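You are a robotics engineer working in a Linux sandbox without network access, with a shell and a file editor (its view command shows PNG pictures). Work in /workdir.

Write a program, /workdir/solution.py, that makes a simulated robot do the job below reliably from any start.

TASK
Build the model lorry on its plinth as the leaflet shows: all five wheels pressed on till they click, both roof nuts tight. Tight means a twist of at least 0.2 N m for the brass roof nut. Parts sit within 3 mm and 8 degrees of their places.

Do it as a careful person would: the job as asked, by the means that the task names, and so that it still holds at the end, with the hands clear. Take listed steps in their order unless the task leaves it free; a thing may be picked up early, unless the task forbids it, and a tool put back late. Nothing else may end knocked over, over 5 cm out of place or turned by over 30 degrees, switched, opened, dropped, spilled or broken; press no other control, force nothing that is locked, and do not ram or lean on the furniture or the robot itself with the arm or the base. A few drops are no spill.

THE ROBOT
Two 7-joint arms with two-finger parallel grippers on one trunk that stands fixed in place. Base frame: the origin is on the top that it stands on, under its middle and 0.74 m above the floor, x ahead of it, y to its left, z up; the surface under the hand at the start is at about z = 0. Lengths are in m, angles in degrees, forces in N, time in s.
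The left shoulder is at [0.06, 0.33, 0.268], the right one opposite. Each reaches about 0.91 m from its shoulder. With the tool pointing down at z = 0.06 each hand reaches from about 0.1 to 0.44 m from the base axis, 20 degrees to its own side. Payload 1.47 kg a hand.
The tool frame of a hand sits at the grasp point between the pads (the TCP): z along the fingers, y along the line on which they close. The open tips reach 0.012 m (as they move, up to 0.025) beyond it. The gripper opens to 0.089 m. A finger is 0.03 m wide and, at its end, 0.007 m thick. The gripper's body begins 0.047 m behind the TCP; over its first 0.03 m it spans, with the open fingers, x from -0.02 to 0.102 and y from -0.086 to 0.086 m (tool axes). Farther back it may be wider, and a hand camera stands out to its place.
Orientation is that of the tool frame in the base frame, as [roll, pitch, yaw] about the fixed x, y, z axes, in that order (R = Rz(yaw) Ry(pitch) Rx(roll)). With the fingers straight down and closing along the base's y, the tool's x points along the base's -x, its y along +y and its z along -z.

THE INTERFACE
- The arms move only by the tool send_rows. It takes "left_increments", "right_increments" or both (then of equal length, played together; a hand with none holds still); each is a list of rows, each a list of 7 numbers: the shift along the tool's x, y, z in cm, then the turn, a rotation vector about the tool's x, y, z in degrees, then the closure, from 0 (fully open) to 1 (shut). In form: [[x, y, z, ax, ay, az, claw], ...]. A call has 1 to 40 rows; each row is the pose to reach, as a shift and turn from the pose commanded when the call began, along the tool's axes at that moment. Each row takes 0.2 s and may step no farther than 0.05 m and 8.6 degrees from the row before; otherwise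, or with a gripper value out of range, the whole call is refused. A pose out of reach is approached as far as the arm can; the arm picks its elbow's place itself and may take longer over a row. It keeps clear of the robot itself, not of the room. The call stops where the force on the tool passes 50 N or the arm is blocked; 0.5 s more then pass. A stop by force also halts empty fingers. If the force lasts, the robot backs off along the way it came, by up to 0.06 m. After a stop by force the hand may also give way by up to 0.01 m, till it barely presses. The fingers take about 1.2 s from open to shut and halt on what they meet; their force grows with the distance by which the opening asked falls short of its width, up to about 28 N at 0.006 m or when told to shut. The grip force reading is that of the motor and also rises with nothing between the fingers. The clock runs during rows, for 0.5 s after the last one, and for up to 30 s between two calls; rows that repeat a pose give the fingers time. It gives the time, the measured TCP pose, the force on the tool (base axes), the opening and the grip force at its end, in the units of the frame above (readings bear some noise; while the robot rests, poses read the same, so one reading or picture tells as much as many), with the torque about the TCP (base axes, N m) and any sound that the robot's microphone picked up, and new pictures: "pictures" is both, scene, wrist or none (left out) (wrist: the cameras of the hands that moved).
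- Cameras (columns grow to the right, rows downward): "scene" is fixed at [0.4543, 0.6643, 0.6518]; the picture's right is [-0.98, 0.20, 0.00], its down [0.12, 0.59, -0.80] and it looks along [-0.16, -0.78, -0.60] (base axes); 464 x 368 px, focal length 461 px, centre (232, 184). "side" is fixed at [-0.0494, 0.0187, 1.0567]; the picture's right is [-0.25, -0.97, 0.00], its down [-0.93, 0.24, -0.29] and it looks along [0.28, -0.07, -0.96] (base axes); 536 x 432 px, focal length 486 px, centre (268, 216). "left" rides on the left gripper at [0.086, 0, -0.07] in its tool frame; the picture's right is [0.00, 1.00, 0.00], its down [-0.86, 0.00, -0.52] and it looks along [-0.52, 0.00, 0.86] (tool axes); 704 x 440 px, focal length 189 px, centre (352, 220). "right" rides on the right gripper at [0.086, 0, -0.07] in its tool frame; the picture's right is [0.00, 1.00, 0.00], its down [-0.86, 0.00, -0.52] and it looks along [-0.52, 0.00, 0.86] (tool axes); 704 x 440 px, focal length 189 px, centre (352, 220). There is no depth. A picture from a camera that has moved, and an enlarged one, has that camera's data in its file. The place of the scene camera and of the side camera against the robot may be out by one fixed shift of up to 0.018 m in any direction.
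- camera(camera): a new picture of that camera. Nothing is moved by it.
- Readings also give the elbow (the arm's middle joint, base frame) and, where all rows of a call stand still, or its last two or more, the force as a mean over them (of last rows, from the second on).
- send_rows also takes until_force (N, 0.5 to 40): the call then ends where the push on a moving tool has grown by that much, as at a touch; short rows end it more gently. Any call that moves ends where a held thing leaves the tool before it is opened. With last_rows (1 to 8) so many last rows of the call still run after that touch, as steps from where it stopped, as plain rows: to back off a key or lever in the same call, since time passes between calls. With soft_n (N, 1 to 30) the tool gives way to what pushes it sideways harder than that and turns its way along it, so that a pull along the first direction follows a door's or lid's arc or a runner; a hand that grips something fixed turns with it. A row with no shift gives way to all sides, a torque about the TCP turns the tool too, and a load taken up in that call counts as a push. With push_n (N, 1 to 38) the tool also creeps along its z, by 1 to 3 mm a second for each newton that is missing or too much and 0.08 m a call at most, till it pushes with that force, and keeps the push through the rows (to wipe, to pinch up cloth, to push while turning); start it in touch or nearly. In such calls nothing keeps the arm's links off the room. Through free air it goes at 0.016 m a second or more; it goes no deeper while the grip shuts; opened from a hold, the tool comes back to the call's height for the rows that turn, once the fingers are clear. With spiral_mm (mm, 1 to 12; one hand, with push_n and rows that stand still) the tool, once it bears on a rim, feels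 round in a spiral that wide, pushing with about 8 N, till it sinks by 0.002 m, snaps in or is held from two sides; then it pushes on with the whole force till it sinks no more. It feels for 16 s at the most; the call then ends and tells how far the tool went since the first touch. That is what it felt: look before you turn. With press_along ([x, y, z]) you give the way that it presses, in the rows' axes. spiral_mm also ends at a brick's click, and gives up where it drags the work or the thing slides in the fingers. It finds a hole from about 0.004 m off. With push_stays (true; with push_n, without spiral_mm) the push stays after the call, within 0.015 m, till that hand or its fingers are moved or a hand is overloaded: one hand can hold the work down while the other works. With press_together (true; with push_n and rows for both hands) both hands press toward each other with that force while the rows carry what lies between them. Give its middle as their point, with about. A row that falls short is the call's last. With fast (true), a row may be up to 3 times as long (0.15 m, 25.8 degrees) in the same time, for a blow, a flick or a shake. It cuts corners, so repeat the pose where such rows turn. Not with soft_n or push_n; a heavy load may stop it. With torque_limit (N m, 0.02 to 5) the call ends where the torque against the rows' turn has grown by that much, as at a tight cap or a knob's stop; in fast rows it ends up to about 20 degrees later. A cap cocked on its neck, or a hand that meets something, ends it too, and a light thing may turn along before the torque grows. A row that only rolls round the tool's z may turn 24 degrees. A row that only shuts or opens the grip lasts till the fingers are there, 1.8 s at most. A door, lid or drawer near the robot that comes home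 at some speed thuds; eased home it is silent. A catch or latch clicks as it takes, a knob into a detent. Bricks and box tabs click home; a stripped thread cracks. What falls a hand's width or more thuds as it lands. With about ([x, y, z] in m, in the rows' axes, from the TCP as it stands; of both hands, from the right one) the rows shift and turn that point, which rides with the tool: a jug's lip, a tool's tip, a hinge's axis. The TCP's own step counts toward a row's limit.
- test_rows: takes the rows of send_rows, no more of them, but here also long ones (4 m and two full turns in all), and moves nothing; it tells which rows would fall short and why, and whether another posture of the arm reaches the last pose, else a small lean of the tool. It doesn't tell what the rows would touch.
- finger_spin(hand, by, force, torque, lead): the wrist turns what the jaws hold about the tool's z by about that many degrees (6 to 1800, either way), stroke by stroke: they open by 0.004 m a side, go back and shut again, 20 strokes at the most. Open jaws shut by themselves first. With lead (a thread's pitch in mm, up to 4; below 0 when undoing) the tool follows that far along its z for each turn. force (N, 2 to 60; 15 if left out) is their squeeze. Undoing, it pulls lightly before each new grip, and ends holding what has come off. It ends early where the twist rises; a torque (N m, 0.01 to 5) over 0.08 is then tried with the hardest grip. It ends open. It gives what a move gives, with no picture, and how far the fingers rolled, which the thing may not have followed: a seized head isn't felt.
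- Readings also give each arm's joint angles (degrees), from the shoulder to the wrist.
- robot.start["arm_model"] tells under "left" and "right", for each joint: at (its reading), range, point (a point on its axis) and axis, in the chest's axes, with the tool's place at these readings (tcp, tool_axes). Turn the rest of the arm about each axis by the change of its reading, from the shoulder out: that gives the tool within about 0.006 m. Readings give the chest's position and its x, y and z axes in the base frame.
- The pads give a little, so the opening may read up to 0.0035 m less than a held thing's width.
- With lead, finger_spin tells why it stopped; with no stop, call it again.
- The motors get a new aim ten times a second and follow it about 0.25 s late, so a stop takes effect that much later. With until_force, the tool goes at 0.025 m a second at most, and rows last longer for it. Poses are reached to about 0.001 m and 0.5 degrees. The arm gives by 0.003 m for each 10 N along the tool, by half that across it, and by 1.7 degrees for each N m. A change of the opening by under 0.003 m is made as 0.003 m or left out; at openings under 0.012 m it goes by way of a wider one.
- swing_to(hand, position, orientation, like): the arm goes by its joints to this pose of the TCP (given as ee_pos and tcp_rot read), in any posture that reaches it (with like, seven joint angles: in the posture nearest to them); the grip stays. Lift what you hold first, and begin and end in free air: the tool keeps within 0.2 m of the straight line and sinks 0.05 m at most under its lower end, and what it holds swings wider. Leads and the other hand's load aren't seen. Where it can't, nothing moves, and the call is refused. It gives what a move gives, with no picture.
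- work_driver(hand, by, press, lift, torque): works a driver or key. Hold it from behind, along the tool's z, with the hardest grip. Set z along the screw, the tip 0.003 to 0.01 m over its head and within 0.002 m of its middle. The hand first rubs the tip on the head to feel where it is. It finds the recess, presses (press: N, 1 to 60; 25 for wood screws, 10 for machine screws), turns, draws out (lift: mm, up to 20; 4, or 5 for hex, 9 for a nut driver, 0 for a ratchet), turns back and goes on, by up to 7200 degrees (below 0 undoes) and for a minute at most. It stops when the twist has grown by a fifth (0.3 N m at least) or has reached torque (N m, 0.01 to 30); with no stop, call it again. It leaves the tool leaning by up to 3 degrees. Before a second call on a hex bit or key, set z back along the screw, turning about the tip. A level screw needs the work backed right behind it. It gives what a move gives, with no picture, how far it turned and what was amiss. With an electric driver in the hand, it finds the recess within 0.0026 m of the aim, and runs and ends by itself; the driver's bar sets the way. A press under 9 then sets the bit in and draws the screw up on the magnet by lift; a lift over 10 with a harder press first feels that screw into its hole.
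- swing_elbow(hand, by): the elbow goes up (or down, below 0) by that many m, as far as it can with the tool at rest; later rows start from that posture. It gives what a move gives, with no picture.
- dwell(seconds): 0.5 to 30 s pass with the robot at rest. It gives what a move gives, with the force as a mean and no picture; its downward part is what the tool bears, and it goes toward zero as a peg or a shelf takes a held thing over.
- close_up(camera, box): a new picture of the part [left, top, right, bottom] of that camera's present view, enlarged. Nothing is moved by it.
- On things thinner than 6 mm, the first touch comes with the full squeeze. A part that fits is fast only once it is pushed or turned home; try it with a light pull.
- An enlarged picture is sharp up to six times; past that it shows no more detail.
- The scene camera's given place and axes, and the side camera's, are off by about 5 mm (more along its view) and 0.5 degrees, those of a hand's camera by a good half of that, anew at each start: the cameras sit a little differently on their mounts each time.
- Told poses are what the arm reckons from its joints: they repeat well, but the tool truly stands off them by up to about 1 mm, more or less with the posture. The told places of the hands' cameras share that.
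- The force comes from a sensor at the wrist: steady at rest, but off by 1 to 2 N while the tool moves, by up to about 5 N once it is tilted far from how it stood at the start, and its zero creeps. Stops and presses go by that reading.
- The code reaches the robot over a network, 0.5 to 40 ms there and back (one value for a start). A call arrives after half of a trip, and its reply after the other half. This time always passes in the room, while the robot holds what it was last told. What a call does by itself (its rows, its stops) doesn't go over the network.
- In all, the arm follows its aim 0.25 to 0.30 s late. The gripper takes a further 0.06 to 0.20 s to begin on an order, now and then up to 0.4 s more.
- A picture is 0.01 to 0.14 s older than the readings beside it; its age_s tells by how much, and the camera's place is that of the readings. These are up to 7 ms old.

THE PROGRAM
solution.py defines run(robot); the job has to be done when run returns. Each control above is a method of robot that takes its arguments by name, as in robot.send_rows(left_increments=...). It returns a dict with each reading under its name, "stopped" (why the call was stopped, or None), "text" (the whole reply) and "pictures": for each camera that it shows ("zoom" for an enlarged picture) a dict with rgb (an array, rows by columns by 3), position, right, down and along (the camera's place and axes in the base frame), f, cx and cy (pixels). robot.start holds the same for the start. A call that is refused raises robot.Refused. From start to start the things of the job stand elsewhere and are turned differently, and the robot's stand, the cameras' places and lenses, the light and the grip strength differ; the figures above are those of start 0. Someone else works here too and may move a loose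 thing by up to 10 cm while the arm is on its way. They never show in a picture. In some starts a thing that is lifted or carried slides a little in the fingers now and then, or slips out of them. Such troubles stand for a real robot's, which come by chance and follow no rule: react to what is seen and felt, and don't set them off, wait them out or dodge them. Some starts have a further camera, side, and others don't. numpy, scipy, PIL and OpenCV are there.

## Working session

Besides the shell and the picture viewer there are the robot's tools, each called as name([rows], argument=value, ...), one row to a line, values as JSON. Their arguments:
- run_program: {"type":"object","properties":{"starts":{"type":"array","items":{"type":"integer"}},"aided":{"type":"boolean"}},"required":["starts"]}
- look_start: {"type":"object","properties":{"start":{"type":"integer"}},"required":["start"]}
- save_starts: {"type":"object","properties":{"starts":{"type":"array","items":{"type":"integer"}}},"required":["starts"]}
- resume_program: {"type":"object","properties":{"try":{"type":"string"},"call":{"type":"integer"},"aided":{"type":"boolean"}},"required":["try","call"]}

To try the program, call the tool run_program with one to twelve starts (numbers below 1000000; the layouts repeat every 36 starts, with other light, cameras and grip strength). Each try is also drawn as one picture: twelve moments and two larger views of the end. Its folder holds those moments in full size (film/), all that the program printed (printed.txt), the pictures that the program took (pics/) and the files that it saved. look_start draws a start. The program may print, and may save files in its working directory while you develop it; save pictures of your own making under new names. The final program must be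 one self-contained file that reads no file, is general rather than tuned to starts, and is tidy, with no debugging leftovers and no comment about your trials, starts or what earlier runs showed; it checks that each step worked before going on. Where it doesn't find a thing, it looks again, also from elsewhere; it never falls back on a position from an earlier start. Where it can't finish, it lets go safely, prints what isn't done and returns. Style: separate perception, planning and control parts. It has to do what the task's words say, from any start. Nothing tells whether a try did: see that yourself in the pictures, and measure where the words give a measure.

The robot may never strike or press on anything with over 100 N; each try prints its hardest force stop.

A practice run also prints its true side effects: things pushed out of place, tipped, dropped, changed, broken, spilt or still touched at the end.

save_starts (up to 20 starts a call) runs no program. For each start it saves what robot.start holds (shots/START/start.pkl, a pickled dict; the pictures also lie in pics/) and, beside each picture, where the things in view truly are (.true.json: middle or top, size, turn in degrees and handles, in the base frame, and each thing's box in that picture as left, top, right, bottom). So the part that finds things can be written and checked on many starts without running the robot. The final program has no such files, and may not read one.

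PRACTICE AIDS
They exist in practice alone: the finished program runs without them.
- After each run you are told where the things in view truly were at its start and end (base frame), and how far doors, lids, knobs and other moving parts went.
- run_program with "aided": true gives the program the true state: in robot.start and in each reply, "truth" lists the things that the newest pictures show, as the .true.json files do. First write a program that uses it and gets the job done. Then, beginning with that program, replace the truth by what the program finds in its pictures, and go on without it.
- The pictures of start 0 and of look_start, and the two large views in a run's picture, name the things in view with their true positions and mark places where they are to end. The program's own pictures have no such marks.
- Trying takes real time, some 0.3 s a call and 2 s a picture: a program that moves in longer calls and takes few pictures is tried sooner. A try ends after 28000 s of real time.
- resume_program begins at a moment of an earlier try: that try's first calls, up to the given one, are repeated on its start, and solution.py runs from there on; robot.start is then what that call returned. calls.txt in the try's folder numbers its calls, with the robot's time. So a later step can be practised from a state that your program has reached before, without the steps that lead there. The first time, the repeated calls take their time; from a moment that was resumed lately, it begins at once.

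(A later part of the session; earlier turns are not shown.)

```bash
cd /workdir; cat src/d3_planner.py
```

```text
TAKING_PLAY = 5 * MM
LEAVING_PLAY = 3.5 * MM
SQUEEZE_LEEWAY = 6 * MM
NUT_WIDTH = 24.2 * MM
NUT_OPENING = 35 * MM


def opened(width, play):
    """The opening that leaves so much play on each side of a width; the gripper has no small ones."""
    return min(max(width + 2 * play, 13 * MM), FULL_OPENING)


def footprint(points):
    return cv2.convexHull(points[:, :2].astype(np.float32))


@lru_cache(maxsize=None)
def holds_cleanly(kind, grasp):
    """Whether nothing but the pads touches the part."""
    return draw_hand(grasp.width + MM).distance(carry(inverse(grasp.tool), kind.shape.surface)) > -0.1 * MM


class Berth:
    """A part as it lies, or as it is to be set down in a place, and the ways in which a hand can attend to it there."""

    def __init__(self, reach, part, place=None):
        self.reach, self.part, self.place = reach, part, place
        self.threaded = bool(place and place.threaded)
        where = reach.bench.where(place, 0 if self.threaded else place.short * MM) if place else part.pose
        self.poses = where @ part.kind.twins
        self.others = reach.bench.surface(carry(where, part.kind.shape.middle), part.family)
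        if place and not place.way[2]:
            outside = reach.bench.where(place, (place.entry + 7) * MM)
            self.others = np.vstack([self.others, self.others + where[:3, 3] - outside[:3, 3]])
        moved = inverse(part.pose) if part.load else None
        self.all = skyline(np.vstack([self.others, carry(where, part.kind.shape.surface)] + [
            carry(where @ moved @ thing.pose, thing.kind.shape.surface) for thing in part.family[1:]]))
        self.others = skyline(self.others)
        self.uprightness = part.kind.uprightness(where)
        self.out_of_reach = set()
        self._crowding, self._stands = {}, {}

    def awkwardness(self, grasps):
        """For each grasp and each twin, the cost of how far the hand leans and of how low its camera looks from."""
        tools = np.array([grasp.tool for grasp in grasps])
        rising = np.einsum("tj,njk->ntk", self.poses[:, 2, :3], tools[:, :3, :3])
        lean, camera = np.arccos(np.clip(-rising[..., 2], -1, 1)), rising @ CAMERA[:3, 3]
        lowest = (rising @ HAND_CORNERS.T).min(-1) + tools[:, :, 3] @ self.poses[:, 2].T
        allowed = (lean < 62 * DEG) & (lowest > 0) & ((camera > -0.015) | bool(self.place and self.place.rough))
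        if self.threaded:
            allowed &= (lean < 2 * DEG) & (np.abs(tools[:, :2, 3]).max(1, keepdims=True) < 0.1 * MM)
        if self.place and not self.place.way[2]:
            allowed &= np.abs(tools[:, 2:3, 1]) < 0.5
        return np.where(allowed, 0.15 * (lean / (15 * DEG)) ** 1.3 + 15 * np.maximum(0.066 - camera, 0), np.inf)

    def tools(self, grasp):
        """The tool poses at which the hand has room for a grasp, each with its cost, the least awkward first."""
        costs = self.awkwardness([grasp])[0]
        wide = opened(grasp.width, LEAVING_PLAY if self.place else TAKING_PLAY)
        for twin in np.argsort(costs)[:np.count_nonzero(costs < costs.min() + 0.5)]:
            tool = self.poses[twin] @ grasp.tool
            if (grasp, twin) not in self._crowding:
                cost = crowding(tool, wide, self.all)
                self._crowding[grasp, twin] = cost if cost == np.inf else max(cost, crowding(tool, grasp.width, self.others))
            if self._crowding[grasp, twin] < np.inf:
                yield tool, costs[twin] + self._crowding[grasp, twin]

    def stands(self, arm, wrist, grasps):
        """The best stand for each of those grasps that have one."""
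        known = self._stands.setdefault((arm, wrist), {})
        asked = [(grasp, tool, cost) for grasp in grasps if grasp not in known for tool, cost in self.tools(grasp)]
        found = {grasp: [] for grasp in grasps if grasp not in known}
        for (grasp, _, cost), stand in zip(asked, self.reach.stands(arm, wrist, [tool for _, tool, _ in asked])):
            if stand:
                stand.cost += cost
                found[grasp].append(stand)
        known.update({grasp: cheapest(with_sweeps(all_round) if self.threaded else all_round)
                      for grasp, all_round in found.items()})
        return {grasp: known[grasp] for grasp in grasps if known[grasp]}


def shortlist(*berths, bearable=np.isfinite):
    """The grasps for which the hand has room at all of some berths, with their costs: the best first, a few of a family."""
    kind, listed = berths[0].part.kind, Counter()
    bounds = [grasp.flaw for grasp in kind.grasps] + sum(berth.awkwardness(kind.grasps).min(1) for berth in berths)
    queue = sorted((bounds[index], index, False) for index in np.flatnonzero(bounds < np.inf))
    while queue and bearable(queue[0][0]):
        cost, index, checked = heapq.heappop(queue)
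        grasp = kind.grasps[index]
        if listed[grasp.family] == 2 or grasp.family in berths[0].out_of_reach:
            continue
        if checked:
            listed[grasp.family] += 1
            yield cost, grasp
        elif all(any(berth.tools(grasp)) for berth in berths) and holds_cleanly(kind, grasp):
            cost = grasp.flaw + sum(next(berth.tools(grasp))[1] for berth in berths)
            heapq.heappush(queue, (cost, index, True))


@dataclass(eq=False)
class Move:
    """One hand takes a part with a grasp, at a stand, and sets it down in a place."""
    part: Thing
    grasp: Grasp
    stand: Stand
    place: Place
    cost: float


@dataclass(eq=False)
class Drag:
    """One hand sets its shut fingertips on a part, from a stand, and draws it some way over the table."""
    part: Thing
    stand: Stand
    way: np.ndarray


class Planner:
    """Chooses which part is brought how, and where a hand has to stand to make it fast."""

    def __init__(self, bench, reach):
        self.bench = bench
        self.reach = reach

    def transfer(self, first, second, limit=np.inf):
        """The best way for one hand from one berth to another. The first berth is the one asked first."""
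        best, ranked = None, shortlist(first, second, bearable=lambda cost: cost < limit)
        sizes = itertools.chain([2], itertools.repeat(8))
        while chunk := list(itertools.islice(ranked, next(sizes))):
            unreached = {grasp.family for cost, grasp in chunk if limit == np.inf}
            for surcharge, arm, wrist in self.reach.modes():
                here = first.stands(arm, wrist, [grasp for cost, grasp in chunk if cost + surcharge < limit])
                unreached -= {grasp.family for grasp in here}
                for grasp, stand in second.stands(arm, wrist, list(here)).items():
                    cost = surcharge + grasp.flaw + here[grasp].cost + stand.cost
                    if cost < limit:
                        best, limit = Move(first.part, grasp, here[grasp], second.place, cost), cost - 0.05
            first.out_of_reach |= unreached
        return best

    def next_move(self, parts, place):
        """The move that brings one of some parts to a place, or else to where it can be taken up better."""
        pairs = [(Berth(self.reach, part), Berth(self.reach, part, place)) for part in parts]
        upright = [(start, goal) for start, goal in pairs if start.uprightness > 0.9]
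        best = None
        for start, goal in upright:
            if not best or best.cost > 0.9:
                best = self.transfer(start, goal, best.cost if best else np.inf) or best
        for start, goal in upright:
            if not best or best.cost > 3:
                best = cheapest([best, self.relay(start, goal)])
        for start, goal in pairs:
            if (start, goal) not in upright:
                best = best or self.righting(start) or self.transfer(start, goal) or self.shuffling(start)
        return best

    def relay(self, start, goal):
        """A move to a stop from which the goal can be gained."""
        part, moves = start.part, []
        for move, between in self._stopovers(start, [*self.slots(part), *self.stops(part, part.kind.rests[:1])]):
            if onward := self.transfer(goal, between):
                moves.append(replace(move, cost=move.cost + 1 + onward.cost))
            if len(moves) == 3:
                break
        return cheapest(moves)

    def righting(self, start):
        """A move that leaves a fallen part in a slot, or nearer to upright.

        Where the hand cannot turn so far, or the table is in its way, the part is left to tip or fall the last bit.
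        """
        part, kind = start.part, start.part.kind
        better = [rest for rest in kind.rests if kind.uprightness(rest) > start.uprightness + 0.3]
        tips = kind.tips if better else []
        for stops in (self.slots(part), *(self.stops(part, [rest]) for rest in better),
                      self.stops(part, tips, fall=1), self.stops(part, tips + better, fall=11)):
            if best := cheapest(move for move, _ in itertools.islice(self._stopovers(start, stops), 4)):
                return best
        return None

    def shuffling(self, start):
        """A move that lays a fallen part elsewhere and turned otherwise, so that it can be righted."""
        stopovers = self._stopovers(start, self.stops(start.part, start.part.kind.rests))
        return next((move for move, between in itertools.islice(stopovers, 24) if self.righting(between)), None)

    def _stopovers(self, start, stops):
        """The moves from a berth to those of some stops that can be reached, each with the berth that it leads to."""
        for stop in stops:
            between = Berth(self.reach, start.part, stop)
            if move := self.transfer(start, between):
                yield move, between

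    def slots(self, part):
        """The empty slots in the racks that a part fits."""
        return (slot for slot in SLOTS if slot.kind is part.kind and self.bench.bearer(slot) in self.bench.placed
                and not self.bench.occupant(slot))

    def stops(self, part, rests, reserved=(), fall=0):
        """Places on open spots of the table where a part can be put down for a while, or let fall (mm)."""
        kind, spots = part.kind, self.open_spots(part, reserved)
        for rest in rests:
            yaws = np.arange(0, 360 / (kind.turns if abs(rest[2, 2]) > 0.9 else 1), 45) * DEG
            for spot, yaw in itertools.product(spots, yaws):
                where = pose(spot, turn(Z, yaw)) @ shifted(rest, -carry(rest, kind.shape.middle) * [1, 1, 0])
                yield Place(kind, None, where[:3, 3] / MM, 3 + fall, where[:3, :3], short=fall)

    def open_spots(self, part, reserved, count=4):
        """A few spots, well apart and off any reserved ground, with room for a part and easy for both arms to reach."""
        radius = part.kind.shape.radius
        spots = self.bench.room.open_spots(radius + 0.02)
        taken = [*reserved, *(footprint(thing.corners) for thing in self.bench.standing if thing is not part)]
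        room = -np.array([max(cv2.pointPolygonTest(each, spot[:2], True) for each in taken) for spot in spots]) - radius
        from_feet = np.linalg.norm(spots[:, None] - FEET, axis=-1)
        costs = (from_feet[:, 1:].max(1) - 6 * np.minimum(room, 0.07) - 3 * np.minimum(from_feet.min(1), 0.26))
        chosen = []
        for index in np.argsort(costs):
            if room[index] > 0.025 and all(np.linalg.norm(spots[index] - spot) > 0.09 for spot in chosen):
                chosen.append(spots[index])
        return chosen[:count]

    def putting(self, arm, place):
        """The stand at which an arm can set down in a place what it holds."""
        return Berth(self.reach, arm.held, place).stands(arm, arm.wrist, [arm.grasp]).get(arm.grasp)

    def stowing(self, arm):
        """Places where an arm can be rid of what it holds: a slot, a steady rest, or at worst just as it is held."""
        part = arm.held
        for stops in (self.slots(part), self.stops(part, [*part.kind.rests, part.kind.resting(part.pose[:3, :3])])):
            yield from itertools.islice((stop for stop in stops if self.putting(arm, stop)), 1)

    def squeezing(self, step):
        """A stand a little outside that with one fingertip on a wheel's hub and the other behind the deck's pins."""
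        side, chassis = step.way[1], self.bench.chassis
        tilt = turn(X, -side * 21 * DEG)
        hub = np.array([step.spot[0], side * 49, AXLE_LEVEL - 5.5]) * MM
        middle = hub + tilt @ [0, -side * 0.0285, tip_reach(0.056)] + SQUEEZE_LEEWAY * step.way
        tools = [chassis.pose @ pose(middle, tilt @ hand_down(yaw)) for yaw in (0, np.pi)]
        return self.reach.best_stand(tools, FULL_OPENING, self.bench.surface(tools[0][:3, 3], chassis.family))

    def _all_round(self, step, height):
        spot = self.bench.where(step, height)[:3, 3]
        return [pose(spot, hand_down(yaw)) for yaw in np.arange(0, 360, 15) * DEG]

    def pressing(self, step):
        """A stand with the shut fingertips a little above the steering wheel."""
        tools = self._all_round(step, 12.5 * MM + tip_reach(0))
        return self.reach.best_stand(tools, 0, self.bench.surface(tools[0][:3, 3]))

    def screwing(self, step):
        """A stand with the fingers round a nut, well off the roof."""
        tools = self._all_round(step, 6 * MM + tip_reach(NUT_WIDTH))
        return self.reach.best_stand(tools, NUT_OPENING, np.zeros((0, 3)), turning=True)


class Arranger:
    """Plans the moves that make room for the arms: the chassis or a rack is shifted, or a part is put aside."""

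    def __init__(self, bench, reach, planner):
        self.bench = bench
        self.reach = reach
        self.planner = planner

    def better_site(self, steps):
        """The next move toward having the chassis, shifted as little as will do, where the arms can see to some steps.

        None if it stands well as it is, or if no such site is near.
        """
        chassis, steps = self.bench.chassis, list(steps)
        if self._workable(steps):
            return None
        span = np.arange(-7, 8) * 0.02
        for site, swept, blockers in self._sites(chassis, itertools.product(span, span, np.arange(-4, 5) * 15 * DEG)):
            away = dict.fromkeys(blockers)
            with self.bench.supposing({chassis: site, **away}):
                workable = self._workable(steps)
            with self.bench.supposing(away):
                slide = workable and self._sliding(chassis, site)
            if slide and (move := self._removal(blockers, swept) if blockers else slide):
                return move
        return None

    def _workable(self, steps):
        """Whether all of some steps are in easy reach. One that is not is put first, to be asked first next time."""
        hard = next((step for step in steps if not self._in_easy_reach(step)), None)
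        steps.sort(key=lambda step: step is not hard)
        return hard is None

    def _in_easy_reach(self, step):
        on_bed = next(each for each in LEAFLET if each.kind is BED).pose() if step.bearer is BED else np.eye(4)
        where = on_bed @ step.pose()
        direct = Place(step.kind, CHASSIS, where[:3, 3] / MM, step.entry, where[:3, :3], step.way, step.short)
        if step.kind is WHEEL and not ((stand := self.planner.squeezing(step)) and stand.cost < 1.6):
            return False
        berth = Berth(self.reach, Thing(step.kind), direct)
        ranked = list(itertools.islice(shortlist(berth), 6))
        grasps = [grasp for cost, grasp in ranked if cost < min(ranked[0][0] + 0.12, 1.0)]
        return any(stand.cost < 1.5 for _, arm, wrist in self.reach.modes() if not wrist
                   for stand in berth.stands(arm, wrist, grasps).values())

    def effort(self, part):
        """The least cost at which a hand can take a part where it lies."""
        berth = Berth(self.reach, part)
        grasps = [grasp for _, grasp in itertools.islice(shortlist(berth), 30)]
        return min((surcharge + grasp.flaw + stand.cost for surcharge, arm, wrist in self.reach.modes()
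                    for grasp, stand in berth.stands(arm, wrist, grasps).items()), default=np.inf)

    def towing(self, rack):
        """A move that draws a rack a little aside, if that makes it much easier to take what it holds."""
        def hardest(site):
            with self.bench.supposing({rack: site}):
                return max(map(self.effort, rack.load), default=0)

        shifts = [(*(0.038 * turn(Z, bearing) @ X)[:2], yaw) for bearing in np.arange(8) * 45 * DEG
                  for yaw in (0, 20 * DEG, -20 * DEG)]
        limit = min(hardest(rack.pose) - 0.8, 9)
        sites = [(hardest(site), site) for site, _, blockers in self._sites(rack, shifts) if limit > 1 and not blockers]
        moves = (self._sliding(rack, site) for cost, site in sorted(sites, key=lambda each: each[0]) if cost < limit)
        return next(filter(None, moves), None)

    def clearing(self, part):
        """A move that takes away a neighbour which keeps the hands from a part."""
        near = sorted((thing for thing in self.bench.standing if thing is not part and thing.kind not in BASES),
                      key=lambda thing: np.linalg.norm(thing.middle - part.middle))[:4]
        for count in range(1, 5) if self.effort(part) == np.inf else ():
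            for group in itertools.combinations(near, count):
                with self.bench.supposing(dict.fromkeys(group)):
                    helps = self.effort(part) < np.inf
                if helps and (move := self._removal(group, footprint(cuboid(part.middle, 0.1)))):
                    return move
        return None

    def dragging(self, part):
        """The way to draw a part that no hand can take a little into the open."""
        others = [footprint(thing.corners) for thing in self.bench.standing if thing is not part]
        top = np.r_[carry(part.pose, part.kind.shape.balance)[:2], part.corners[:, 2].max() + 4 * MM]

        def room(spot):
            return min(-max(cv2.pointPolygonTest(each, spot[:2], True) for each in others), 0.07, spot[0] - 0.02,
                       np.linalg.norm(spot - FEET, axis=1).min() - 0.12, self.bench.room.clearance(spot[None])[0] - 0.04)

        def touching(axes):
            corners = draw_hand(0).corners @ axes.T
            return pose(top - corners[corners[:, 2] < corners[:, 2].min() + 0.1 * MM].mean(0), axes)

        bearings = np.arange(0, 360, 20) * DEG
        way = max((0.045 * turn(Z, bearing) @ X for bearing in bearings), key=lambda way: room(top + way / 3) + room(top + way))
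        for lean in np.array([0, -20, 20, -40, -55]) * DEG:
            tools = [touching(hand_down(yaw, lean)) for yaw in bearings]
            if stand := self.reach.best_stand(tools, 0, self.bench.surface(top)):
                return Drag(part, stand, way)
        return None

    def tidying(self, parts, step):
        """A move that takes one of some loose parts off the lorry or from beside it: to a step's place, or else away."""
        chassis = self.bench.chassis
        ground = footprint(np.vstack([chassis.corners + offset for offset in cuboid(0, 15 * MM)]))
        strays = [part for part in parts if part.root is chassis
                  or part.stray and cv2.intersectConvexConvex(ground, footprint(part.corners))[0] > 0]
        fitting = [part for part in strays if part.kind is step.kind]
        return self.planner.next_move(fitting, step) or self._removal(strays, ground)

    def _removal(self, parts, reserved):
        """A move that puts one of some parts on an open spot, off some reserved ground: upright, or else as it lies."""
        for part in parts:
            start = Berth(self.reach, part)
            for rest in (part.kind.rests[0], part.kind.resting(part.pose[:3, :3])):
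                for stop in itertools.islice(self.planner.stops(part, [rest], [reserved]), 12):
                    if move := self.planner.transfer(start, Berth(self.reach, part, stop)):
                        return move
        return None

    def _sites(self, thing, shifts):
        """Of some shifts and turns of a thing, those that only loose parts hinder, the least troublesome first.

        For each: the site, the ground that is swept on the way there, and those parts.
        """
        home, sole = thing.pose, thing.kind.shape.surface[::7]
        sole = sole[sole[:, 2] < sole[:, 2].min() + MM]
        others = {other: footprint(other.corners) for other in self.bench.standing if other is not thing}

        def room(site):
            spots = carry(site, sole)
            return min(np.linalg.norm(spots[:, None] - FEET, axis=-1).min() - 0.063, spots[:, 0].min() - 0.05,
                       self.bench.room.clearance(spots + 0.01 * Z).min())

        found = []
        for x, y, yaw in shifts:
            way = [pose(home[:3, 3] + [share * x, share * y, 0], turn(Z, share * yaw) @ home[:3, :3]) for share in (0, 0.5, 1)]
            swept = footprint(np.vstack([carry(site, thing.kind.shape.corners) + offset
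                                         for site, margin in zip(way, (0, 5, 12)) for offset in cuboid(0, margin * MM)]))
            blockers = [other for other, ground in others.items() if cv2.intersectConvexConvex(swept, ground)[0] > 0]
            if all(other.kind not in BASES for other in blockers) and min(map(room, way[1:])) > min(room(home), 0.012):
                found.append((np.hypot(np.hypot(x, y), 0.1 * yaw) + 0.04 * len(blockers), way[-1], swept, blockers))
        return [each[1:] for each in sorted(found, key=lambda each: each[0])]

    def _sliding(self, thing, site):
        """A move of the chassis or a rack that the hand can make without leaving the table."""
        place = Place(thing.kind, None, site[:3, 3] / MM, 0, site[:3, :3])
        start, goal = Berth(self.reach, thing), Berth(self.reach, thing, place)
        for _, grasp in itertools.islice(shortlist(start, goal), 12):
            for _, arm, wrist in self.reach.modes():
                here, there = (berth.stands(arm, wrist, [grasp]).get(grasp) for berth in (start, goal))
                if here and there and grasp.flaw < 0.5 and np.abs(here.above - there.above).max() < 100 * DEG:
                    return Move(thing, grasp, here, place, here.cost + there.cost)
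        return None
```

```bash
cd /workdir; cat src/f1_scout.py src/c4_bench.py
```

```text
# ======================================================================================
# The job
# ======================================================================================

def frame(thing, margin=8 * MM):
    """Points that a picture has to take in to show a thing."""
    corners = carry(thing.pose, thing.kind.shape.corners)
    return np.vstack([corners + offset for offset in cuboid((0, 0, 0), margin)])


class Scout:
    """Finds the things, at the start and whenever one is not where it was."""

    FIRST_LOOKS = ((0.3, 0.08), (0.3, -0.33))
    MORE_LOOKS = ((0.5, -0.15), (0.25, -0.55), (0.5, -0.5), (0.16, -0.05), (0.5, 0.2), *FIRST_LOOKS)

    def __init__(self, bench, reach, pilot):
        self.bench = bench
        self.reach = reach
        self.pilot = pilot
        self.vantages = []
        self.searches = 0

    def survey(self):
        """Map the room from above, and go on looking until the whole kit is found."""
        for spot in self.FIRST_LOOKS:
            for stand in list(itertools.islice(self.reach.lookouts(np.r_[spot, 0]), 3)):
                self.look_from(stand)
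        self.bench.room.settle()
        self.search()
        self.look_behind(self.bench.standing)

    def search(self, needed=()):
        """Look for what is newly lost, and anew for kinds that are needed: where it was last seen, then all over."""
        sought = [thing for thing in self.bench.lost if not thing.sought or thing.kind in needed]
        last_seen = [thing.last_seen[:2, 3] for thing in sought if thing.last_seen is not None]
        aside = turn(Z, 2.4 * self.searches) @ X * (0.07 if self.searches else 0)
        self.searches += bool(sought)
        for spot in (*last_seen, *self.MORE_LOOKS) if sought else ():
            for stand in list(itertools.islice(self.reach.lookouts(np.r_[spot, 0] + aside), 3)):
                if any(thing.mounting is None for thing in sought):
                    self.look_from(stand)
                    self.bench.room.settle()
        for thing in sought:
            thing.sought = True
        self.look_behind([thing for thing in sought if thing in self.bench.standing])

    def look_behind(self, things):
        """Look from above things that stand near something tall, then from beyond that: it may leave the hand room."""
        for thing, distances in itertools.product(things, ([0], [0.26, 0.2, 0.14])):
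            crest = self.bench.room.crest(thing.middle, thing.kind.shape.radius + 0.075)
            if crest is not None:
                outward = unit((crest - thing.middle) * [1, 1, 0])
                spots = [thing.middle * [1, 1, 0] + distance * outward for distance in distances]
                if all(np.linalg.norm(spots[0] - other) > 0.08 for other in self.vantages):
                    self.vantages.append(spots[0])
                    any(map(self.look_from, itertools.islice(self.reach.vantages(spots, outward), 3)))
                    self.bench.room.settle()

    def look_from(self, stand):
        """Scan the table from a stand. Tells whether the hand got there."""
        try:
            self.pilot.travel(stand)
        except Setback:
            return False
        self.scan(stand.arm)
        return True

    def scan(self, arm):
        if not arm.calibrated and not arm.held:
            arm.calibrate()
        view = arm.look()
        self.bench.forget_moved(view)
        closer = []
        for points in self.bench.strangers(view):
            done = any(each.focal > 3 * view.focal and each.inside(each.project(points)).all() for each in closer)
            if self.bench.lost and not done and not self.bench.explains(view, points.mean(0)):
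                closer.append(arm.look_at(points))
                self.bench.identify(closer[-1])
        for thing in self.bench.lost:
            self.try_haunts(arm, view, thing)
        for part in self.bench.fallen:
            for points in self.bench.signs(view, part.kind):
                if part.mounting is None:
                    self.bench.rummage(arm.look_at(np.vstack([points, points.mean(0) + 2 * (points - points.mean(0))])), part)
        self.bench.map_room(view)

    def try_haunts(self, arm, view, thing):
        """See whether a lost thing is in or on another one after all, where it makes no patch of its own."""
        for mounting, bearer in thing.haunts:
            if bearer is None or bearer in self.bench.placed:
                thing.put(mounting, bearer)
                vacant = all(np.linalg.norm(other.middle - thing.middle) > 5 * MM for other in self.bench.all(thing.kind)
                             if other in self.bench.placed and other is not thing)
                if vacant and view.inside(view.project(thing.middle), 60):
                    if self.bench.measure(arm.look_at(frame(thing)), thing, ASKEW if bearer else LOOSE, needed=0.48):
                        return
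                thing.put(None)

    def glance(self, arm):
        """Make sure, before the hand goes down, that nothing round it has been moved."""
        if moved := self.bench.forget_moved(arm.look()):
            raise Upset(f"the {moved[0].kind.name} has been moved")

    def inspect(self, arm, part, spread):
        """Take a close look at a part that has to be there, and at what it rests on."""
        view = arm.look_at(frame(part, (25 if part.bearer else 8) * MM))
        if part.bearer:
            self.bench.measure(view, part.root, LOOSE)
        if part.stray and self.bench.reconsider(view, part):
            raise Upset(f"the {part.kind.name} lies another way than it seemed")
        flat = not part.bearer and part.kind.levelled(part.pose) is not part.pose
        self.check(view, part, LOOSE if flat else spread)

    def check(self, view, thing, spread):
        """Measure a thing that has to be there."""
        if not self.bench.measure(view, thing, spread):
            thing.mark()
            thing.lose()
            raise Setback(f"the {thing.kind.name} is not where it was")


# How far a pose may be off what is known of it: shifts and turns.
LOOSE = np.array([4 * MM, 4 * MM, 0.6 * MM, 0.4 * DEG, 0.4 * DEG, 5 * DEG])
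SEATED = np.array([1.5 * MM, 1.5 * MM, 2.5 * MM, 2 * DEG, 2 * DEG, 3 * DEG])
ASKEW = np.array([2 * MM, 2 * MM, 2.5 * MM, 8 * DEG, 8 * DEG, 8 * DEG])
PINNED = np.array([0.5 * MM, 0.5 * MM, 0.3 * MM, 0.2 * DEG, 0.2 * DEG, 0.8 * DEG])
GRIPPED = np.array([0.6 * MM, 0.3 * MM, 0.7 * MM, 0.4 * DEG, 0.5 * DEG, 0.4 * DEG])
SLIPPED = np.array([3 * MM, 0.4 * MM, 6 * MM, 1 * DEG, 12 * DEG, 1 * DEG])


class Bench:
    """All that is known of the kit and of the room."""

    def __init__(self):
        self.things = [Thing(kind) for kind in KIT]
        self.room = Room()
        self.chassis = self.all(CHASSIS)[0]
        for slot in SLOTS:
            self.things.append(Thing(slot.kind))
            self.things[-1].put(slot.pose(), self.bearer(slot))

    def all(self, kind):
        return [thing for thing in self.things if thing.kind is kind]

    @property
    def lost(self):
        return [thing for thing in self.things if thing.mounting is None]

    @property
    def fallen(self):
        """The lost parts that may lie any way up."""
        return [thing for thing in self.lost if thing.stray]

    @property
    def placed(self):
        return [thing for thing in self.things if thing.root.mounting is not None]

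    @property
    def standing(self):
        return [thing for thing in self.placed if thing.bearer is None]

    def bearer(self, place):
        return self.all(place.bearer)[0] if place.bearer else None

    def where(self, place, out=0.0):
        return self.bearer(place).pose @ place.pose(out) if place.bearer else place.pose(out)

    def goal(self, place, part, out=0.0):
        """A part's pose so far out of a place, turned as little as can be from how it is now."""
        return part.kind.nearest(self.where(place, out), part.pose)

    def misfit(self, place, part):
        """How far a part is out along the way into a place, how far off that way, and how far turned."""
        goal = self.goal(place, part)
        way = unit(self.where(place, 1.0)[:3, 3] - goal[:3, 3])
        shift = part.pose[:3, 3] - goal[:3, 3]
        tilt = np.arccos(np.clip(goal[:3, 2] @ part.pose[:3, 2], -1, 1))
        return shift @ way, np.linalg.norm(np.cross(shift, way)), tilt if part.kind.turns > 2 else gap(goal, part.pose)[1]

    def occupant(self, place):
        """The part that sits in a place, or that waits there to be made fast."""
        for part in self.bearer(place).load:
            if part.kind is place.kind and part in self.placed:
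                out, aside, turned = self.misfit(place, part)
                if -4 * MM < out < (2.8 + 2 * place.short) * MM and aside < 2.8 * MM and turned < (7 + 2.5 * place.short) * DEG:
                    return part
        return None

    @staticmethod
    @contextmanager
    def supposing(mountings):
        """Take some things to have other mountings for a while; with None, a thing is taken to be away."""
        kept = {thing: thing.mounting for thing in mountings}
        for thing in kept:
            thing.mounting = mountings[thing]
        yield
        for thing in kept:
            thing.mounting = kept[thing]

    def level(self):
        for thing in self.standing:
            thing.pose = thing.kind.levelled(thing.pose)

    def drawn(self, without=()):
        return [(thing.kind.shape, thing.pose) for thing in self.placed if thing not in without]

    def surface(self, near, without=(), within=0.16):
        """Points all over the things round a point."""
        points = np.vstack([np.zeros((0, 3))] + [carry(where, shape.surface) for shape, where in self.drawn(without)
                                                 if np.linalg.norm(where[:3, 3] - near) < within + 2 * shape.radius])
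        return points[np.linalg.norm(points - near, axis=1) < within]

    def _stage(self, view, thing):
        """Tell a view what may hide a thing and its load from it."""
        view.blockers = [(*view.hand, -1.5 * MM)] + [
            (shape, where, 0.5 * MM) for shape, where in self.drawn(thing.family)
            if np.linalg.norm(where[:3, 3] - thing.pose[:3, 3]) < 0.06 + shape.radius + thing.kind.shape.radius]

    def _accept(self, view, thing, fit, needed):
        """Take over a fitted pose if edges, silhouette and colour all bear it out."""
        missing, likeness = view.missing(thing.whole, fit.pose), view.likeness(thing.kind, fit.pose)
        trace("measure", thing, fit, missing, likeness)
        mirrored = 0.3 if thing.kind is CHASSIS and fit.support > 0.4 else 0.02
        discoloured = likeness < 0.15 and fit.support < 0.7 and not thing.load
        if fit.support < needed or missing > 0.002 / thing.whole.radius + mirrored or discoloured:
            return False
        thing.pose = fit.pose
        return True

    def measure(self, view, thing, spread, needed=0.33):
        """Bring a thing's pose up to date from a view. Tells whether it was found near where it was taken to be."""
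        self._stage(view, thing)
        shape, guess = thing.whole, thing.pose if thing.bearer else thing.kind.levelled(thing.pose)
        fit = follow(view, shape, guess, spread)
        fit.pose = settle_depth(view, shape, guess, fit.pose, spread)
        return self._accept(view, thing, fit, needed)

    def reconsider(self, view, part):
        """Try the other ways of lying for which a part may have been mistaken. Tells whether one is clearly better."""
        def rated(guess):
            fit = follow(view, shape, guess, ASKEW)
            where = settle_depth(view, shape, guess, fit.pose, ASKEW)
            return Fit(where, fit.support - view.missing(shape, where), fit.count)

        self._stage(view, part)
        shape, flat = part.kind.shape, part.kind.levelled(part.pose) is not part.pose
        guesses = [part.pose @ double for double in part.kind.doubles]
        guesses = [Ground(np.zeros((0, 3)), view.camera[:3, 3]).lodge(shape, guess) for guess in guesses] if flat else guesses
        best = max(map(rated, guesses), key=lambda fit: fit.evidence, default=None)
        trace("reconsider", part.kind.name, best and best.support, rated(part.pose).support)
        if better := best and best.support > 0.4 and best.evidence > 1.12 * rated(part.pose).evidence:
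            part.put(best.pose)
        return better

    def shows(self, view, thing, points=50):
        """Whether a view shows enough of a thing, if that is where it is taken to be, to tell."""
        self._stage(view, thing)
        return len(view.edges(thing.whole, thing.pose)[0]) > points

    def measure_fitted(self, view, part):
        """Find a fitted part within the play of its pins."""
        part.mounting = part.anchor
        self.measure(view, part, PINNED)

    def measure_held(self, view, part):
        """Find a part in the hand: as it was gripped, unless the view clearly shows that it has slid."""
        if not self.shows(view, part, 20):
            return True
        shape, axes, gripped = part.whole, part.bearer.pose[:3, :3], part.bearer.pose @ part.anchor
        ways = [axes[:, 2], *([unit(Z - axes[2, 1] * axes[:, 1])] if axes[2, 2] > -0.9 else [])]
        starts = [shifted(gripped, slide * MM * way) for way in ways for slide in (-8, -4, 4, 8)]
        fit, *rivals = (fit_edges(view, shape, start, GRIPPED, 1.2 * MM, axes) for start in (gripped, *starts))
        if max(each.support for each in (fit, *rivals)) < 0.36:
            rivals.append(track(view, shape, gripped, SLIPPED, axes))
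        best = max(rivals, key=lambda rival: rival.support)
        if best.support < fit.support + 0.05:
            return self._accept(view, part, fit, 0.3)
        if found := self._accept(view, part, best, 0.35):
            part.anchor = part.mounting
        return found

    def forget_moved(self, view):
        """Give up the poses of things where a wide view shows the bare table instead. Tells which."""
        moved = []
        for thing in self.standing:
            core = view.core(thing.whole, thing.pose, 5 * MM)
            if np.count_nonzero(core & view.open_table) > max(0.015 * np.count_nonzero(core), 12):
                trace("forgot", thing.kind.name)
                thing.mark()
                thing.lose()
                moved.append(thing)
        return moved

    def _foreign(self, view):
        """The patches of a view that neither the table nor known things account for, each with what may hide more of it."""
        hidden = view.covered(self.drawn() + [view.hand], 3 * MM)
        return [(patch, hidden) for patch in find_patches(view, ~view.bare & ~hidden)]

    def _tinged(self, view, kind):
        """The same for patches of a kind's colours, also before things of other colours, that border on what is known."""
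        alike = [thing for thing in self.placed if set(thing.kind.colours.split()) & set(kind.colours.split())]
        hidden = view.covered([(thing.kind.shape, thing.pose) for thing in alike if thing is not self.chassis] + [view.hand], 2 * MM)
        if self.chassis in alike:
            hidden |= view.covered([(CHASSIS.shape, self.chassis.pose)], 2 * MM) & ~view.core(draw_deck(), self.chassis.pose, MM)
        known = ndimage.binary_dilation(view.open_table | view.covered(self.drawn(), 0), iterations=4)
        labels, _ = ndimage.label(ndimage.binary_closing(view.showing(kind), iterations=2))
        joined = {}
        for patch in find_patches(view, view.showing(kind) & ~hidden):
            if (patch & known).any():
                label = np.bincount(labels[patch]).argmax()
                joined[label] = joined.get(label, False) | patch
        return [(patch, hidden & (view.showing(kind) | view.fingers)) for patch in joined.values()]

    def _framed(self, view, patches, largest):
        """For those patches of a wide view that are not too large or too far off, points that frame them."""
        for patch, _ in patches:
            pixels = np.argwhere(patch)[:, ::-1]
            middle, size = (pixels.min(0) + pixels.max(0)) / 2, np.ptp(pixels, axis=0)
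            spot = view.on_level(middle, 0.01)
            if size.max() * view.pixel_size(spot) < largest and unit(spot - view.camera[:3, 3])[2] < -0.55:
                yield view.camera[:3, 3] + view.rays(middle + np.outer([-1, 1], 0.62 * size + 5))

    def strangers(self, view):
        """Frames round what may be things not yet known."""
        return list(self._framed(view, self._foreign(view), 0.45))

    def signs(self, view, kind):
        """Frames round what may be a fallen part of a kind."""
        return list(self._framed(view, self._tinged(view, kind) + self._foreign(view), 2.8 * kind.shape.radius))

    def explains(self, view, point):
        """Whether a known thing covers the pixel of a point."""
        column, row = np.rint(view.project(point)).astype(int)
        return view.covered(self.drawn(), 2 * MM)[row, column]

    def identify(self, view):
        """Give a pose to each lost thing that a close view clearly shows. One lost since the start is upright."""
        view.blockers = [(*view.hand, -1.5 * MM)]
        for patch, hidden in self._foreign(view):
            fits = {}
            for kind, thing in {thing.kind: thing for thing in self.lost}.items():
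                if view.showing(kind)[patch].mean() > 0.15 and unit(view.rays(centroid(patch)))[2] < -0.5:
                    rests = kind.rests if thing in self.fallen else kind.rests[:1]
                    fits[thing] = recognise(view, patch, hidden, thing.whole, rests)
            trace("identify", fits)
            *_, second, first = sorted([0.3, 0, *(fit.support for fit in fits.values())])
            best = max(fits, key=lambda thing: fits[thing].support, default=None)
            if first > 0.55 or first > 0.3 and second <= max(0.3, 0.6 * first) and best not in self.fallen:
                best.put(fits[best].pose)

    def rummage(self, view, part):
        """Give a pose to a fallen part if a close view shows it, on or against whatever it may be."""
        view.blockers = [(*view.hand, -1.5 * MM)] + [(shape, where, 2 * MM) for shape, where in self.drawn()]
        ground = Ground(self.surface(view.on_level(view.size / 2, 0.02), within=0.25), view.camera[:3, 3])
        for patch, hidden in self._tinged(view, part.kind) + self._foreign(view):
            area = patch.sum() * view.pixel_size(view.on_level(centroid(patch), 0.02)) ** 2
            if 0.2 < area / part.kind.shape.radius**2 < 4.5 and view.showing(part.kind)[patch].mean() > 0.25:
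                fit = recognise_askew(view, patch, hidden, part.kind, ground)
                trace("identify", {part: fit})
                if fit.support > (0.45 if self.room.was_bare(carry(fit.pose, part.kind.shape.middle), ground.eye) else 0.66):
                    return part.put(fit.pose)

    def map_room(self, view):
        self.room.carve(view, view.open_table | view.covered(self.drawn(), 5 * MM) & ~view.covered([view.hand], 0))
        for thing in self.standing:
            self.room.clear(thing.corners, 0.025)


def trace(*details):
    pass
```

```bash
cd /workdir; cat exp/dev.py; cat dev_tools.py; cat mk.sh; cat exp/show.py; grep -n "load bed" runs/037_start77/log.txt | head -20
```

```text
import pickle, time, os, glob
np.set_printoptions(precision=2, suppress=True, linewidth=170)
VIEWS, STATES, LOG, CALLS = [], {}, open('log.txt', 'w'), [0]
RESUME = None
def say(*a):
    print(CALLS[0], *a, file=LOG, flush=True)
_view0 = Arm._view
def _logged(self, picture):
    v = _view0(self, picture)
    with open('views.pkl', 'ab') as f:
        pickle.dump(dict(clock=self.reading['clock'], side=self.side, tool=self.tool, opening=self.opening, mount=self.mount, call=CALLS[0],
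                      f=v.focal, centre=v.centre, sum=int(picture['rgb'][::7, ::7].sum()), posture=self.posture, state=snapshot(B[0], False) if B else None), f)
    return v
Arm._view = _logged
B = []
def snapshot(b, full=True):
    T = b.bench.things + [a.palm for a in sorted(b.arms, key=lambda a: a.side)]
    ix = lambda t: T.index(t) if t else None
    d = dict(things=[(t.mounting, ix(t.bearer)) for t in T], fitted={LEAFLET.index(s): T.index(t) for s, t in b.fitted.items()})
    if full:
        d.update(plain=b.bench.room.plain, heights=b.bench.room.heights.astype(np.float16), first=b.arms[0].side, site=b.site, lore=[(t.last_seen, [(m, ix(x)) for m, x in t.haunts]) for t in T],
                 arms={a.side: dict(reading={k: v for k, v in a.reading.items() if k not in ('pictures', 'truth')}, aim=a.aim, claw=a.claw, mount=a.mount, calibrated=a.calibrated) for a in b.arms},
                 more={a.side: (a.stand and (a.stand.tool, a.stand.hover, a.stand.gate, a.stand.above, a.stand.cost, a.stand.sweep), a.grasp and (a.grasp.tool, a.grasp.width, a.grasp.flaw)) for a in b.arms})
    return d
def restore(b, d):
    T = b.bench.things + [a.palm for a in sorted(b.arms, key=lambda a: a.side)]
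    for t, (m, i) in zip(T, d['things']): t.put(m, None if i is None else T[i])
    b.fitted.update({LEAFLET[s]: T[t] for s, t in d['fitted'].items()})
    if 'heights' in d:
        b.bench.room.heights = d['heights'].astype(float); b.bench.room.plain = d.get('plain', d['heights'] == 0); b.bench.room.settle(); b.site = d.get('site')
        for a in b.arms: a.__dict__.update(d['arms'][a.side])
        for t, (seen, haunts) in zip(T, d.get('lore', [])): t.last_seen, t.haunts = seen, [(m, None if i is None else T[i]) for m, i in haunts]
        for a in b.arms if 'more' in d else []:
            s, g = d['more'][a.side]; a.stand, a.grasp = s and Stand(a, *s), g and Grasp(*g)
        b.arms.sort(key=lambda a: a.side != d['first'])
def keep(b, key=None):
    STATES[key or CALLS[0]] = snapshot(b); pickle.dump(STATES, open('states.pkl', 'wb'))
def tw(t): return np.r_[t[:3] / MM, t[3:] / DEG].round(1)
TRUTH = [None]
def versus(kind, where):
    m = carry(where, kind.shape.middle); T = TRUTH[0] or []
    T = T['things'] if isinstance(T, dict) else T
    t = min(T, key=lambda t: np.linalg.norm(t['centre'] - m), default=None)
    return 'err %s' % ((m - t['centre']) / MM).round(1) if t and np.linalg.norm(t['centre'] - m) < .012 else ''
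def told(s): return '%s lean %.0f %s cost %.2f ret %.2f sweep %.0f' % (s.arm.side, np.arccos(min(1, -s.tool[2, 2])) / DEG, (s.above / DEG).round().astype(int), s.cost, np.hypot(*(s.gate - s.tool)[:2, 3]), s.sweep / DEG)
def mis(bench, place, part): return 'out %.1f aside %.1f turn %.1f' % tuple(np.array(bench.misfit(place, part)) / [MM, MM, DEG])
def trace(tag, *a):
    if tag == 'measure': say('    measure', a[0].kind.name, 's %.2f m %.3f c %.2f' % (a[1].support, a[2], a[3]), tw(np.r_[a[1].pose[:3, 3] - a[0].pose[:3, 3], to_twist(a[1].pose @ inverse(a[0].pose))[3:]]), versus(a[0].kind, a[1].pose))
    elif tag == 'identify':
        r = sorted(((round(float(f.support), 2), t.kind.name, (f.pose[:3, 3] / MM).round(), f.pose[2, :3].round(1)) for t, f in a[0].items()), key=lambda x: -x[0])[:2]
        if r and r[0][0] > .2: say('  identify', *r[0], '|', *r[1][:2] if len(r) > 1 else '')
    elif tag == 'mount': say('mount', tw(to_twist(inverse(CAMERA) @ a[0].pose)), round(a[0].support, 2))
    elif tag == 'plan':
        m = a[0]; say('  plan', m.part.kind.name, (m.part.middle / MM).round(), 'to', m.place.bearer.name if m.place.bearer else 'TABLE %s' % np.round(m.place.spot), 'w %.1f' % (m.grasp.width / MM), 'tip', (carry(m.grasp.tool, tip_reach(m.grasp.width) * Z) / MM).round(), 'total %.2f' % m.cost, told(m.stand))
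    elif tag == 'put': say('  put', told(a[0]))
    elif tag == 'grip': say('    grip %.1f (%.1f)' % (a[0].opening / MM, a[1] / MM), a[0].reading[a[0].side + '_gripper_force'])
    elif tag == 'out': say('   ', mis(B[0].bench, a[1], a[0].held), 'F', a[0].force, 'touch' if a[0].reading['stopped'] else '')
    elif tag == 'released': say('  released', mis(*a))
    elif tag == 'squeezed': say('  squeezed %.1f' % (a[0].opening / MM), a[1], a[0].force)
    elif tag == 'pressed': say('  pressed', a[1], '%.1f' % a[2])
    elif tag == 'stroke': say('  stroke %.0f z %.1f w %.1f' % (a[1], a[0].tool[2, 3] / MM, a[0].opening / MM), a[0].force, a[0].reading[a[0].side + '_ft_torque'], (a[0].posture / DEG).round())
    elif tag == 'step':
        say('STEP', LEAFLET.index(a[1]), a[1].kind.name, 'clock', a[0].arms[0].reading['clock'], 'real %.0f' % (time.time() - T0)); keep(a[0])
    elif tag == 'setback': say('SETBACK', a[1]); keep(a[0])
    else: say(' ', tag, *a)
T0 = time.time()
class Counted:
    def __init__(self, robot, start): self._r = robot; self.start = start; self.Refused = robot.Refused
    def __getattr__(self, name):
        def call(**k):
            try: r = getattr(self._r, name)(**k)
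            except self.Refused as e:
                say('   REFUSED', name, np.round(k.get('like', 0)), str(e)[:300]); raise
            CALLS[0] += 1
            if r.get('truth'): TRUTH[0] = r['truth']
            if name == 'test_rows' and 'short by' in r['text']: say('   ?', r['text'][:260])
            if r.get('heard') or (r.get('stopped') and ('until_force' not in k or 'asked' not in r['stopped'])): say('   !', name, str(r.get('stopped'))[:110], r.get('heard'))
            return r
        return call
def run(robot):
    import traceback
    start = robot.start
    if RESUME:
        folder, call = RESUME; CALLS[0] = call
        start = pickle.load(open(glob.glob(f'/workdir/runs/{folder}/**/first.pkl', recursive=True)[0], 'rb'))
    pickle.dump(start, open('first.pkl', 'wb'))
    b = Builder(Counted(robot, start)); B.append(b)
    if RESUME: restore(b, pickle.load(open(glob.glob(f'/workdir/runs/{folder}/**/states.pkl', recursive=True)[0], 'rb'))[call])
    try: (main if 'main' in globals() else Builder.build)(b)
    except Exception:
        say(traceback.format_exc()); print(traceback.format_exc()[-300:])
    keep(b, 'end')
    say('END real %.0f cpu %.0f' % (time.time() - T0, time.process_time()), 'fitted', len(b.fitted))
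from lab import *
OLD=[0,1,6,10,11,12,13,14,15,16,17,18,2,3,4,5,7,8,9,19,20]   # new index -> index in states of runs <= 027
def states(run):
    S=pickle.load(open(glob.glob(f'/workdir/runs/{run}/**/states.pkl',recursive=True)[0],'rb'))
    if int(run[:3])<=27:
        for d in S.values(): convert(d)
    return S
def convert(d):
    T=[d['things'][i] for i in OLD]
    d['things']=[(m@pose(rotation=ON_EDGE) if 12<=k<16 else m,None if i is None else OLD.index(i)) for k,(m,i) in enumerate(T)]
    d['fitted']={s:OLD.index(t) for s,t in d['fitted'].items()}
    return d
def bench(d,palms=None):
    b=Bench(); T=b.things+(palms or [Thing(Kind('hand',Shape(),'dark')) for _ in range(2)])
    for t,(place,i) in zip(T,d['things']): t.put(place,None if i is None else T[i])
    if 'heights' in d: b.room.heights=d['heights'].astype(float); b.room.plain=d.get('plain',d['heights']==0)
    return b
def builder(run,key='end'):
    class R:
        start=pickle.load(open(glob.glob(f'/workdir/runs/{run}/**/first.pkl',recursive=True)[0],'rb'))
    b=Builder(R); d=states(run)[key]
    T=b.bench.things+[a.palm for a in b.arms]
    for t,(place,i) in zip(T,d['things']): t.put(place,None if i is None else T[i])
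    b.fitted.update({LEAFLET[s]:T[t] for s,t in d['fitted'].items()})
    b.bench.room.heights=d['heights'].astype(float); b.bench.room.plain=d.get('plain',d['heights']==0)
    if os.path.exists(f'/tmp/room_{run}.pkl'): b.bench.room.heights,b.bench.room.plain=pickle.load(open(f'/tmp/room_{run}.pkl','rb'))
    b.bench.room.settle()
    for a in b.arms: a.__dict__.update(d['arms'][a.side])
    for t,(seen,haunts) in zip(T,d.get('lore',[])): t.last_seen,t.haunts=seen,[(m,None if i is None else T[i]) for m,i in haunts]
    for a in b.arms if 'more' in d else []:
        s,g=d['more'][a.side]; a.stand,a.grasp=s and Stand(a,*s),g and Grasp(*g)
    b.arms.sort(key=lambda a:a.side!=d['first'])
    return b
def from_truth(i):
    class R: start=start(i)
    b=Builder(R); t=truth(i); B=b.bench
    def get(n): return [x for x in t if n in x['name']]
    def put(kind,c,yaw,k=0):
        th=B.all(kind)[k]; Rm=turn(Z,yaw*DEG); m=Rm@kind.shape.middle; th.put(pose([c[0]-m[0],c[1]-m[1],0],Rm)@kind.rests[0])
    for n,kind in (('chassis',CHASSIS),('clockwork',CLOCKWORK),('bonnet',BONNET),('radiator',RADIATOR),('seat',SEAT),('cab roof',ROOF),('bed',BED),('steering',STEERING_WHEEL),('nut',NUT)):
        x=get(n)[0]; put(kind,x['centre'],x['yaw'])
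    w=get('lorry wheel'); put(WHEEL_RACK,np.mean([x['centre'] for x in w],0),w[0]['yaw'])
    s=get('board'); c=np.mean([x['centre'] for x in s],0); d=np.subtract(get('tailboard')[0]['centre'],c); put(BOARD_RACK,c,np.arctan2(d[1],d[0])/DEG-90)
    P=np.vstack([carry(x.pose,x.kind.shape.corners) for x in B.placed]); lo,hi=P.min(0)-.12,P.max(0)+.12; S=B.room.spots
    B.room.heights[(S[...,0]<hi[0])&(S[...,1]>min(lo[1],-.5))&(S[...,1]<max(hi[1],.5))]=0; B.room.heights[S[...,0]<.9]*=(np.abs(S[...,1])>1.1)[S[...,0]<.9]; B.room.plain=B.room.heights==0; B.room.settle()
    return b
#!/bin/bash
# build: src/*.py in order; with an argument, that experiment file is appended (it may redefine run)
cd /workdir; (cat src/*.py; [ -n "$1" ] && cat exp/dev.py $@) > solution.py; python -c "import solution"
"""show.py run call.. : the pictures of those calls with the state that held AFTER measuring (next view's state) or before (-b)"""
from lab import *
import dev_tools as D
args=[a for a in sys.argv[1:] if not a.startswith('-')]; run=args[0]; calls=[int(a) for a in args[1:]]
V=views(run,lambda d:not calls or d['call'] in calls); ims=[]
for v in V:
    if calls and v.d['call'] not in calls: continue
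    im=(255*(bgr(v)/255.)**.75).astype(np.uint8)
    if '-n' not in sys.argv:
        palms=[Thing(Kind('hand',Shape(),'dark')) for _ in range(2)]; b=D.bench(v.d['state'],palms)
        for t in b.placed:
            b._stage(v,t); overlay(im,v,t.kind.shape,t.pose)
    if '-m' in sys.argv: im[~v.filled]//=3
    cv2.putText(im,str(v.d['call']),(3,14),0,.5,(0,255,255)); ims.append(im)
tile(ims,2 if len(ims)>1 else 1)
2:8   identify 0.65 bonnet [ 424. -117.    0.] [0. 0. 1.] | 0.0 load bed
5:23   identify 0.62 wheel rack [ 300. -133.   -0.] [0. 0. 1.] | 0.13 load bed
6:24   identify 0.71 roof [ 503. -416.    0.] [0. 0. 1.] | 0.07 load bed
13:40   identify 0.61 board rack [ 259. -573.   -0.] [0. 0. 1.] | 0.1 load bed
14:53   identify 0.63 load bed [ 467. -558.    0.] [0. 0. 1.] |
211:412 STEP 9 load bed clock 533.3 real 893
212:412   plan load bed [ 467. -558.   25.] to chassis w 56.9 tip [-32.   0.   4.] total 0.59 right lean 0 [-33  -2   0 122   0  60 113] cost 0.07 ret 0.00 sweep 0
213:419     measure load bed s 0.72 m 0.000 c 0.91 [ 0.6 -0.  -0.3  0.  -0.1  0. ] err [-0.  -0.2 -0.3]
216:428     measure load bed s 0.65 m 0.000 c 0.86 [-0.1 -0.1 -0.4 -0.1 -0.2  0.2] err [-0.7 -0.3 -0.2]
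218:431     measure load bed s 0.73 m 0.000 c 0.92 [-0.   0.  -0.1 -0.   0.  -0. ] err [-0.4 -0.  -0.3]
222:435     measure load bed s 0.76 m 0.000 c 0.93 [ 0.  -0.1  0.  -0.   0.  -0. ] err [ 0.2 -0.3 -0.6]
226:439     measure load bed s 0.75 m 0.000 c 0.91 [ 0.   0.   0.1  0.2 -0.1  0. ] err [ 0.2 -0.6 -0.4]
230:443     measure load bed s 0.70 m 0.000 c 0.88 [-0.  -0.2  0.4 -0.4  0.   0. ] err [-0.5 -0.3  0.4]
235:448     measure load bed s 0.63 m 0.000 c 0.86 [ 0.2  0.  -0.3 -0.   0.2 -0. ] err [ 0.3 -0.2 -0.8]
238:448   plan tailboard [ 295. -578.   24.] to load bed w 6.6 tip [0. 0. 4.] total 0.11 right lean 0 [-47 -24   0 143   0  61  51] cost 0.01 ret 0.00 sweep 0
245:464     measure load bed s 0.75 m 0.000 c 0.78 [ 0.  -0.4 -0.  -0.1  0.2  0.3] err [ 0.5 -0.1  0.2]
248:467     measure load bed s 0.62 m 0.000 c 0.82 [ 0.1 -0.5  0.1 -0.2 -0.1  0.4] err [ 0.4 -0.2 -0.3]
255:472   plan sideboard [ 222. -569.   24.] to load bed w 1.5 tip [0. 0. 4.] total 0.27 right lean 0 [-56 -36   0 152   0  64  42] cost 0.17 ret 0.00 sweep 0
262:488     measure load bed s 0.66 m 0.000 c 0.74 [ 0.3 -0.1 -0.1  0.   0.1 -0.4] err [ 0.  -0.4 -0.1]
265:491     measure load bed s 0.71 m 0.008 c 0.79 [ 0.4  0.2  0.   0.1 -0.1 -0.4] err [-0.2 -0.3 -0.3]
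```

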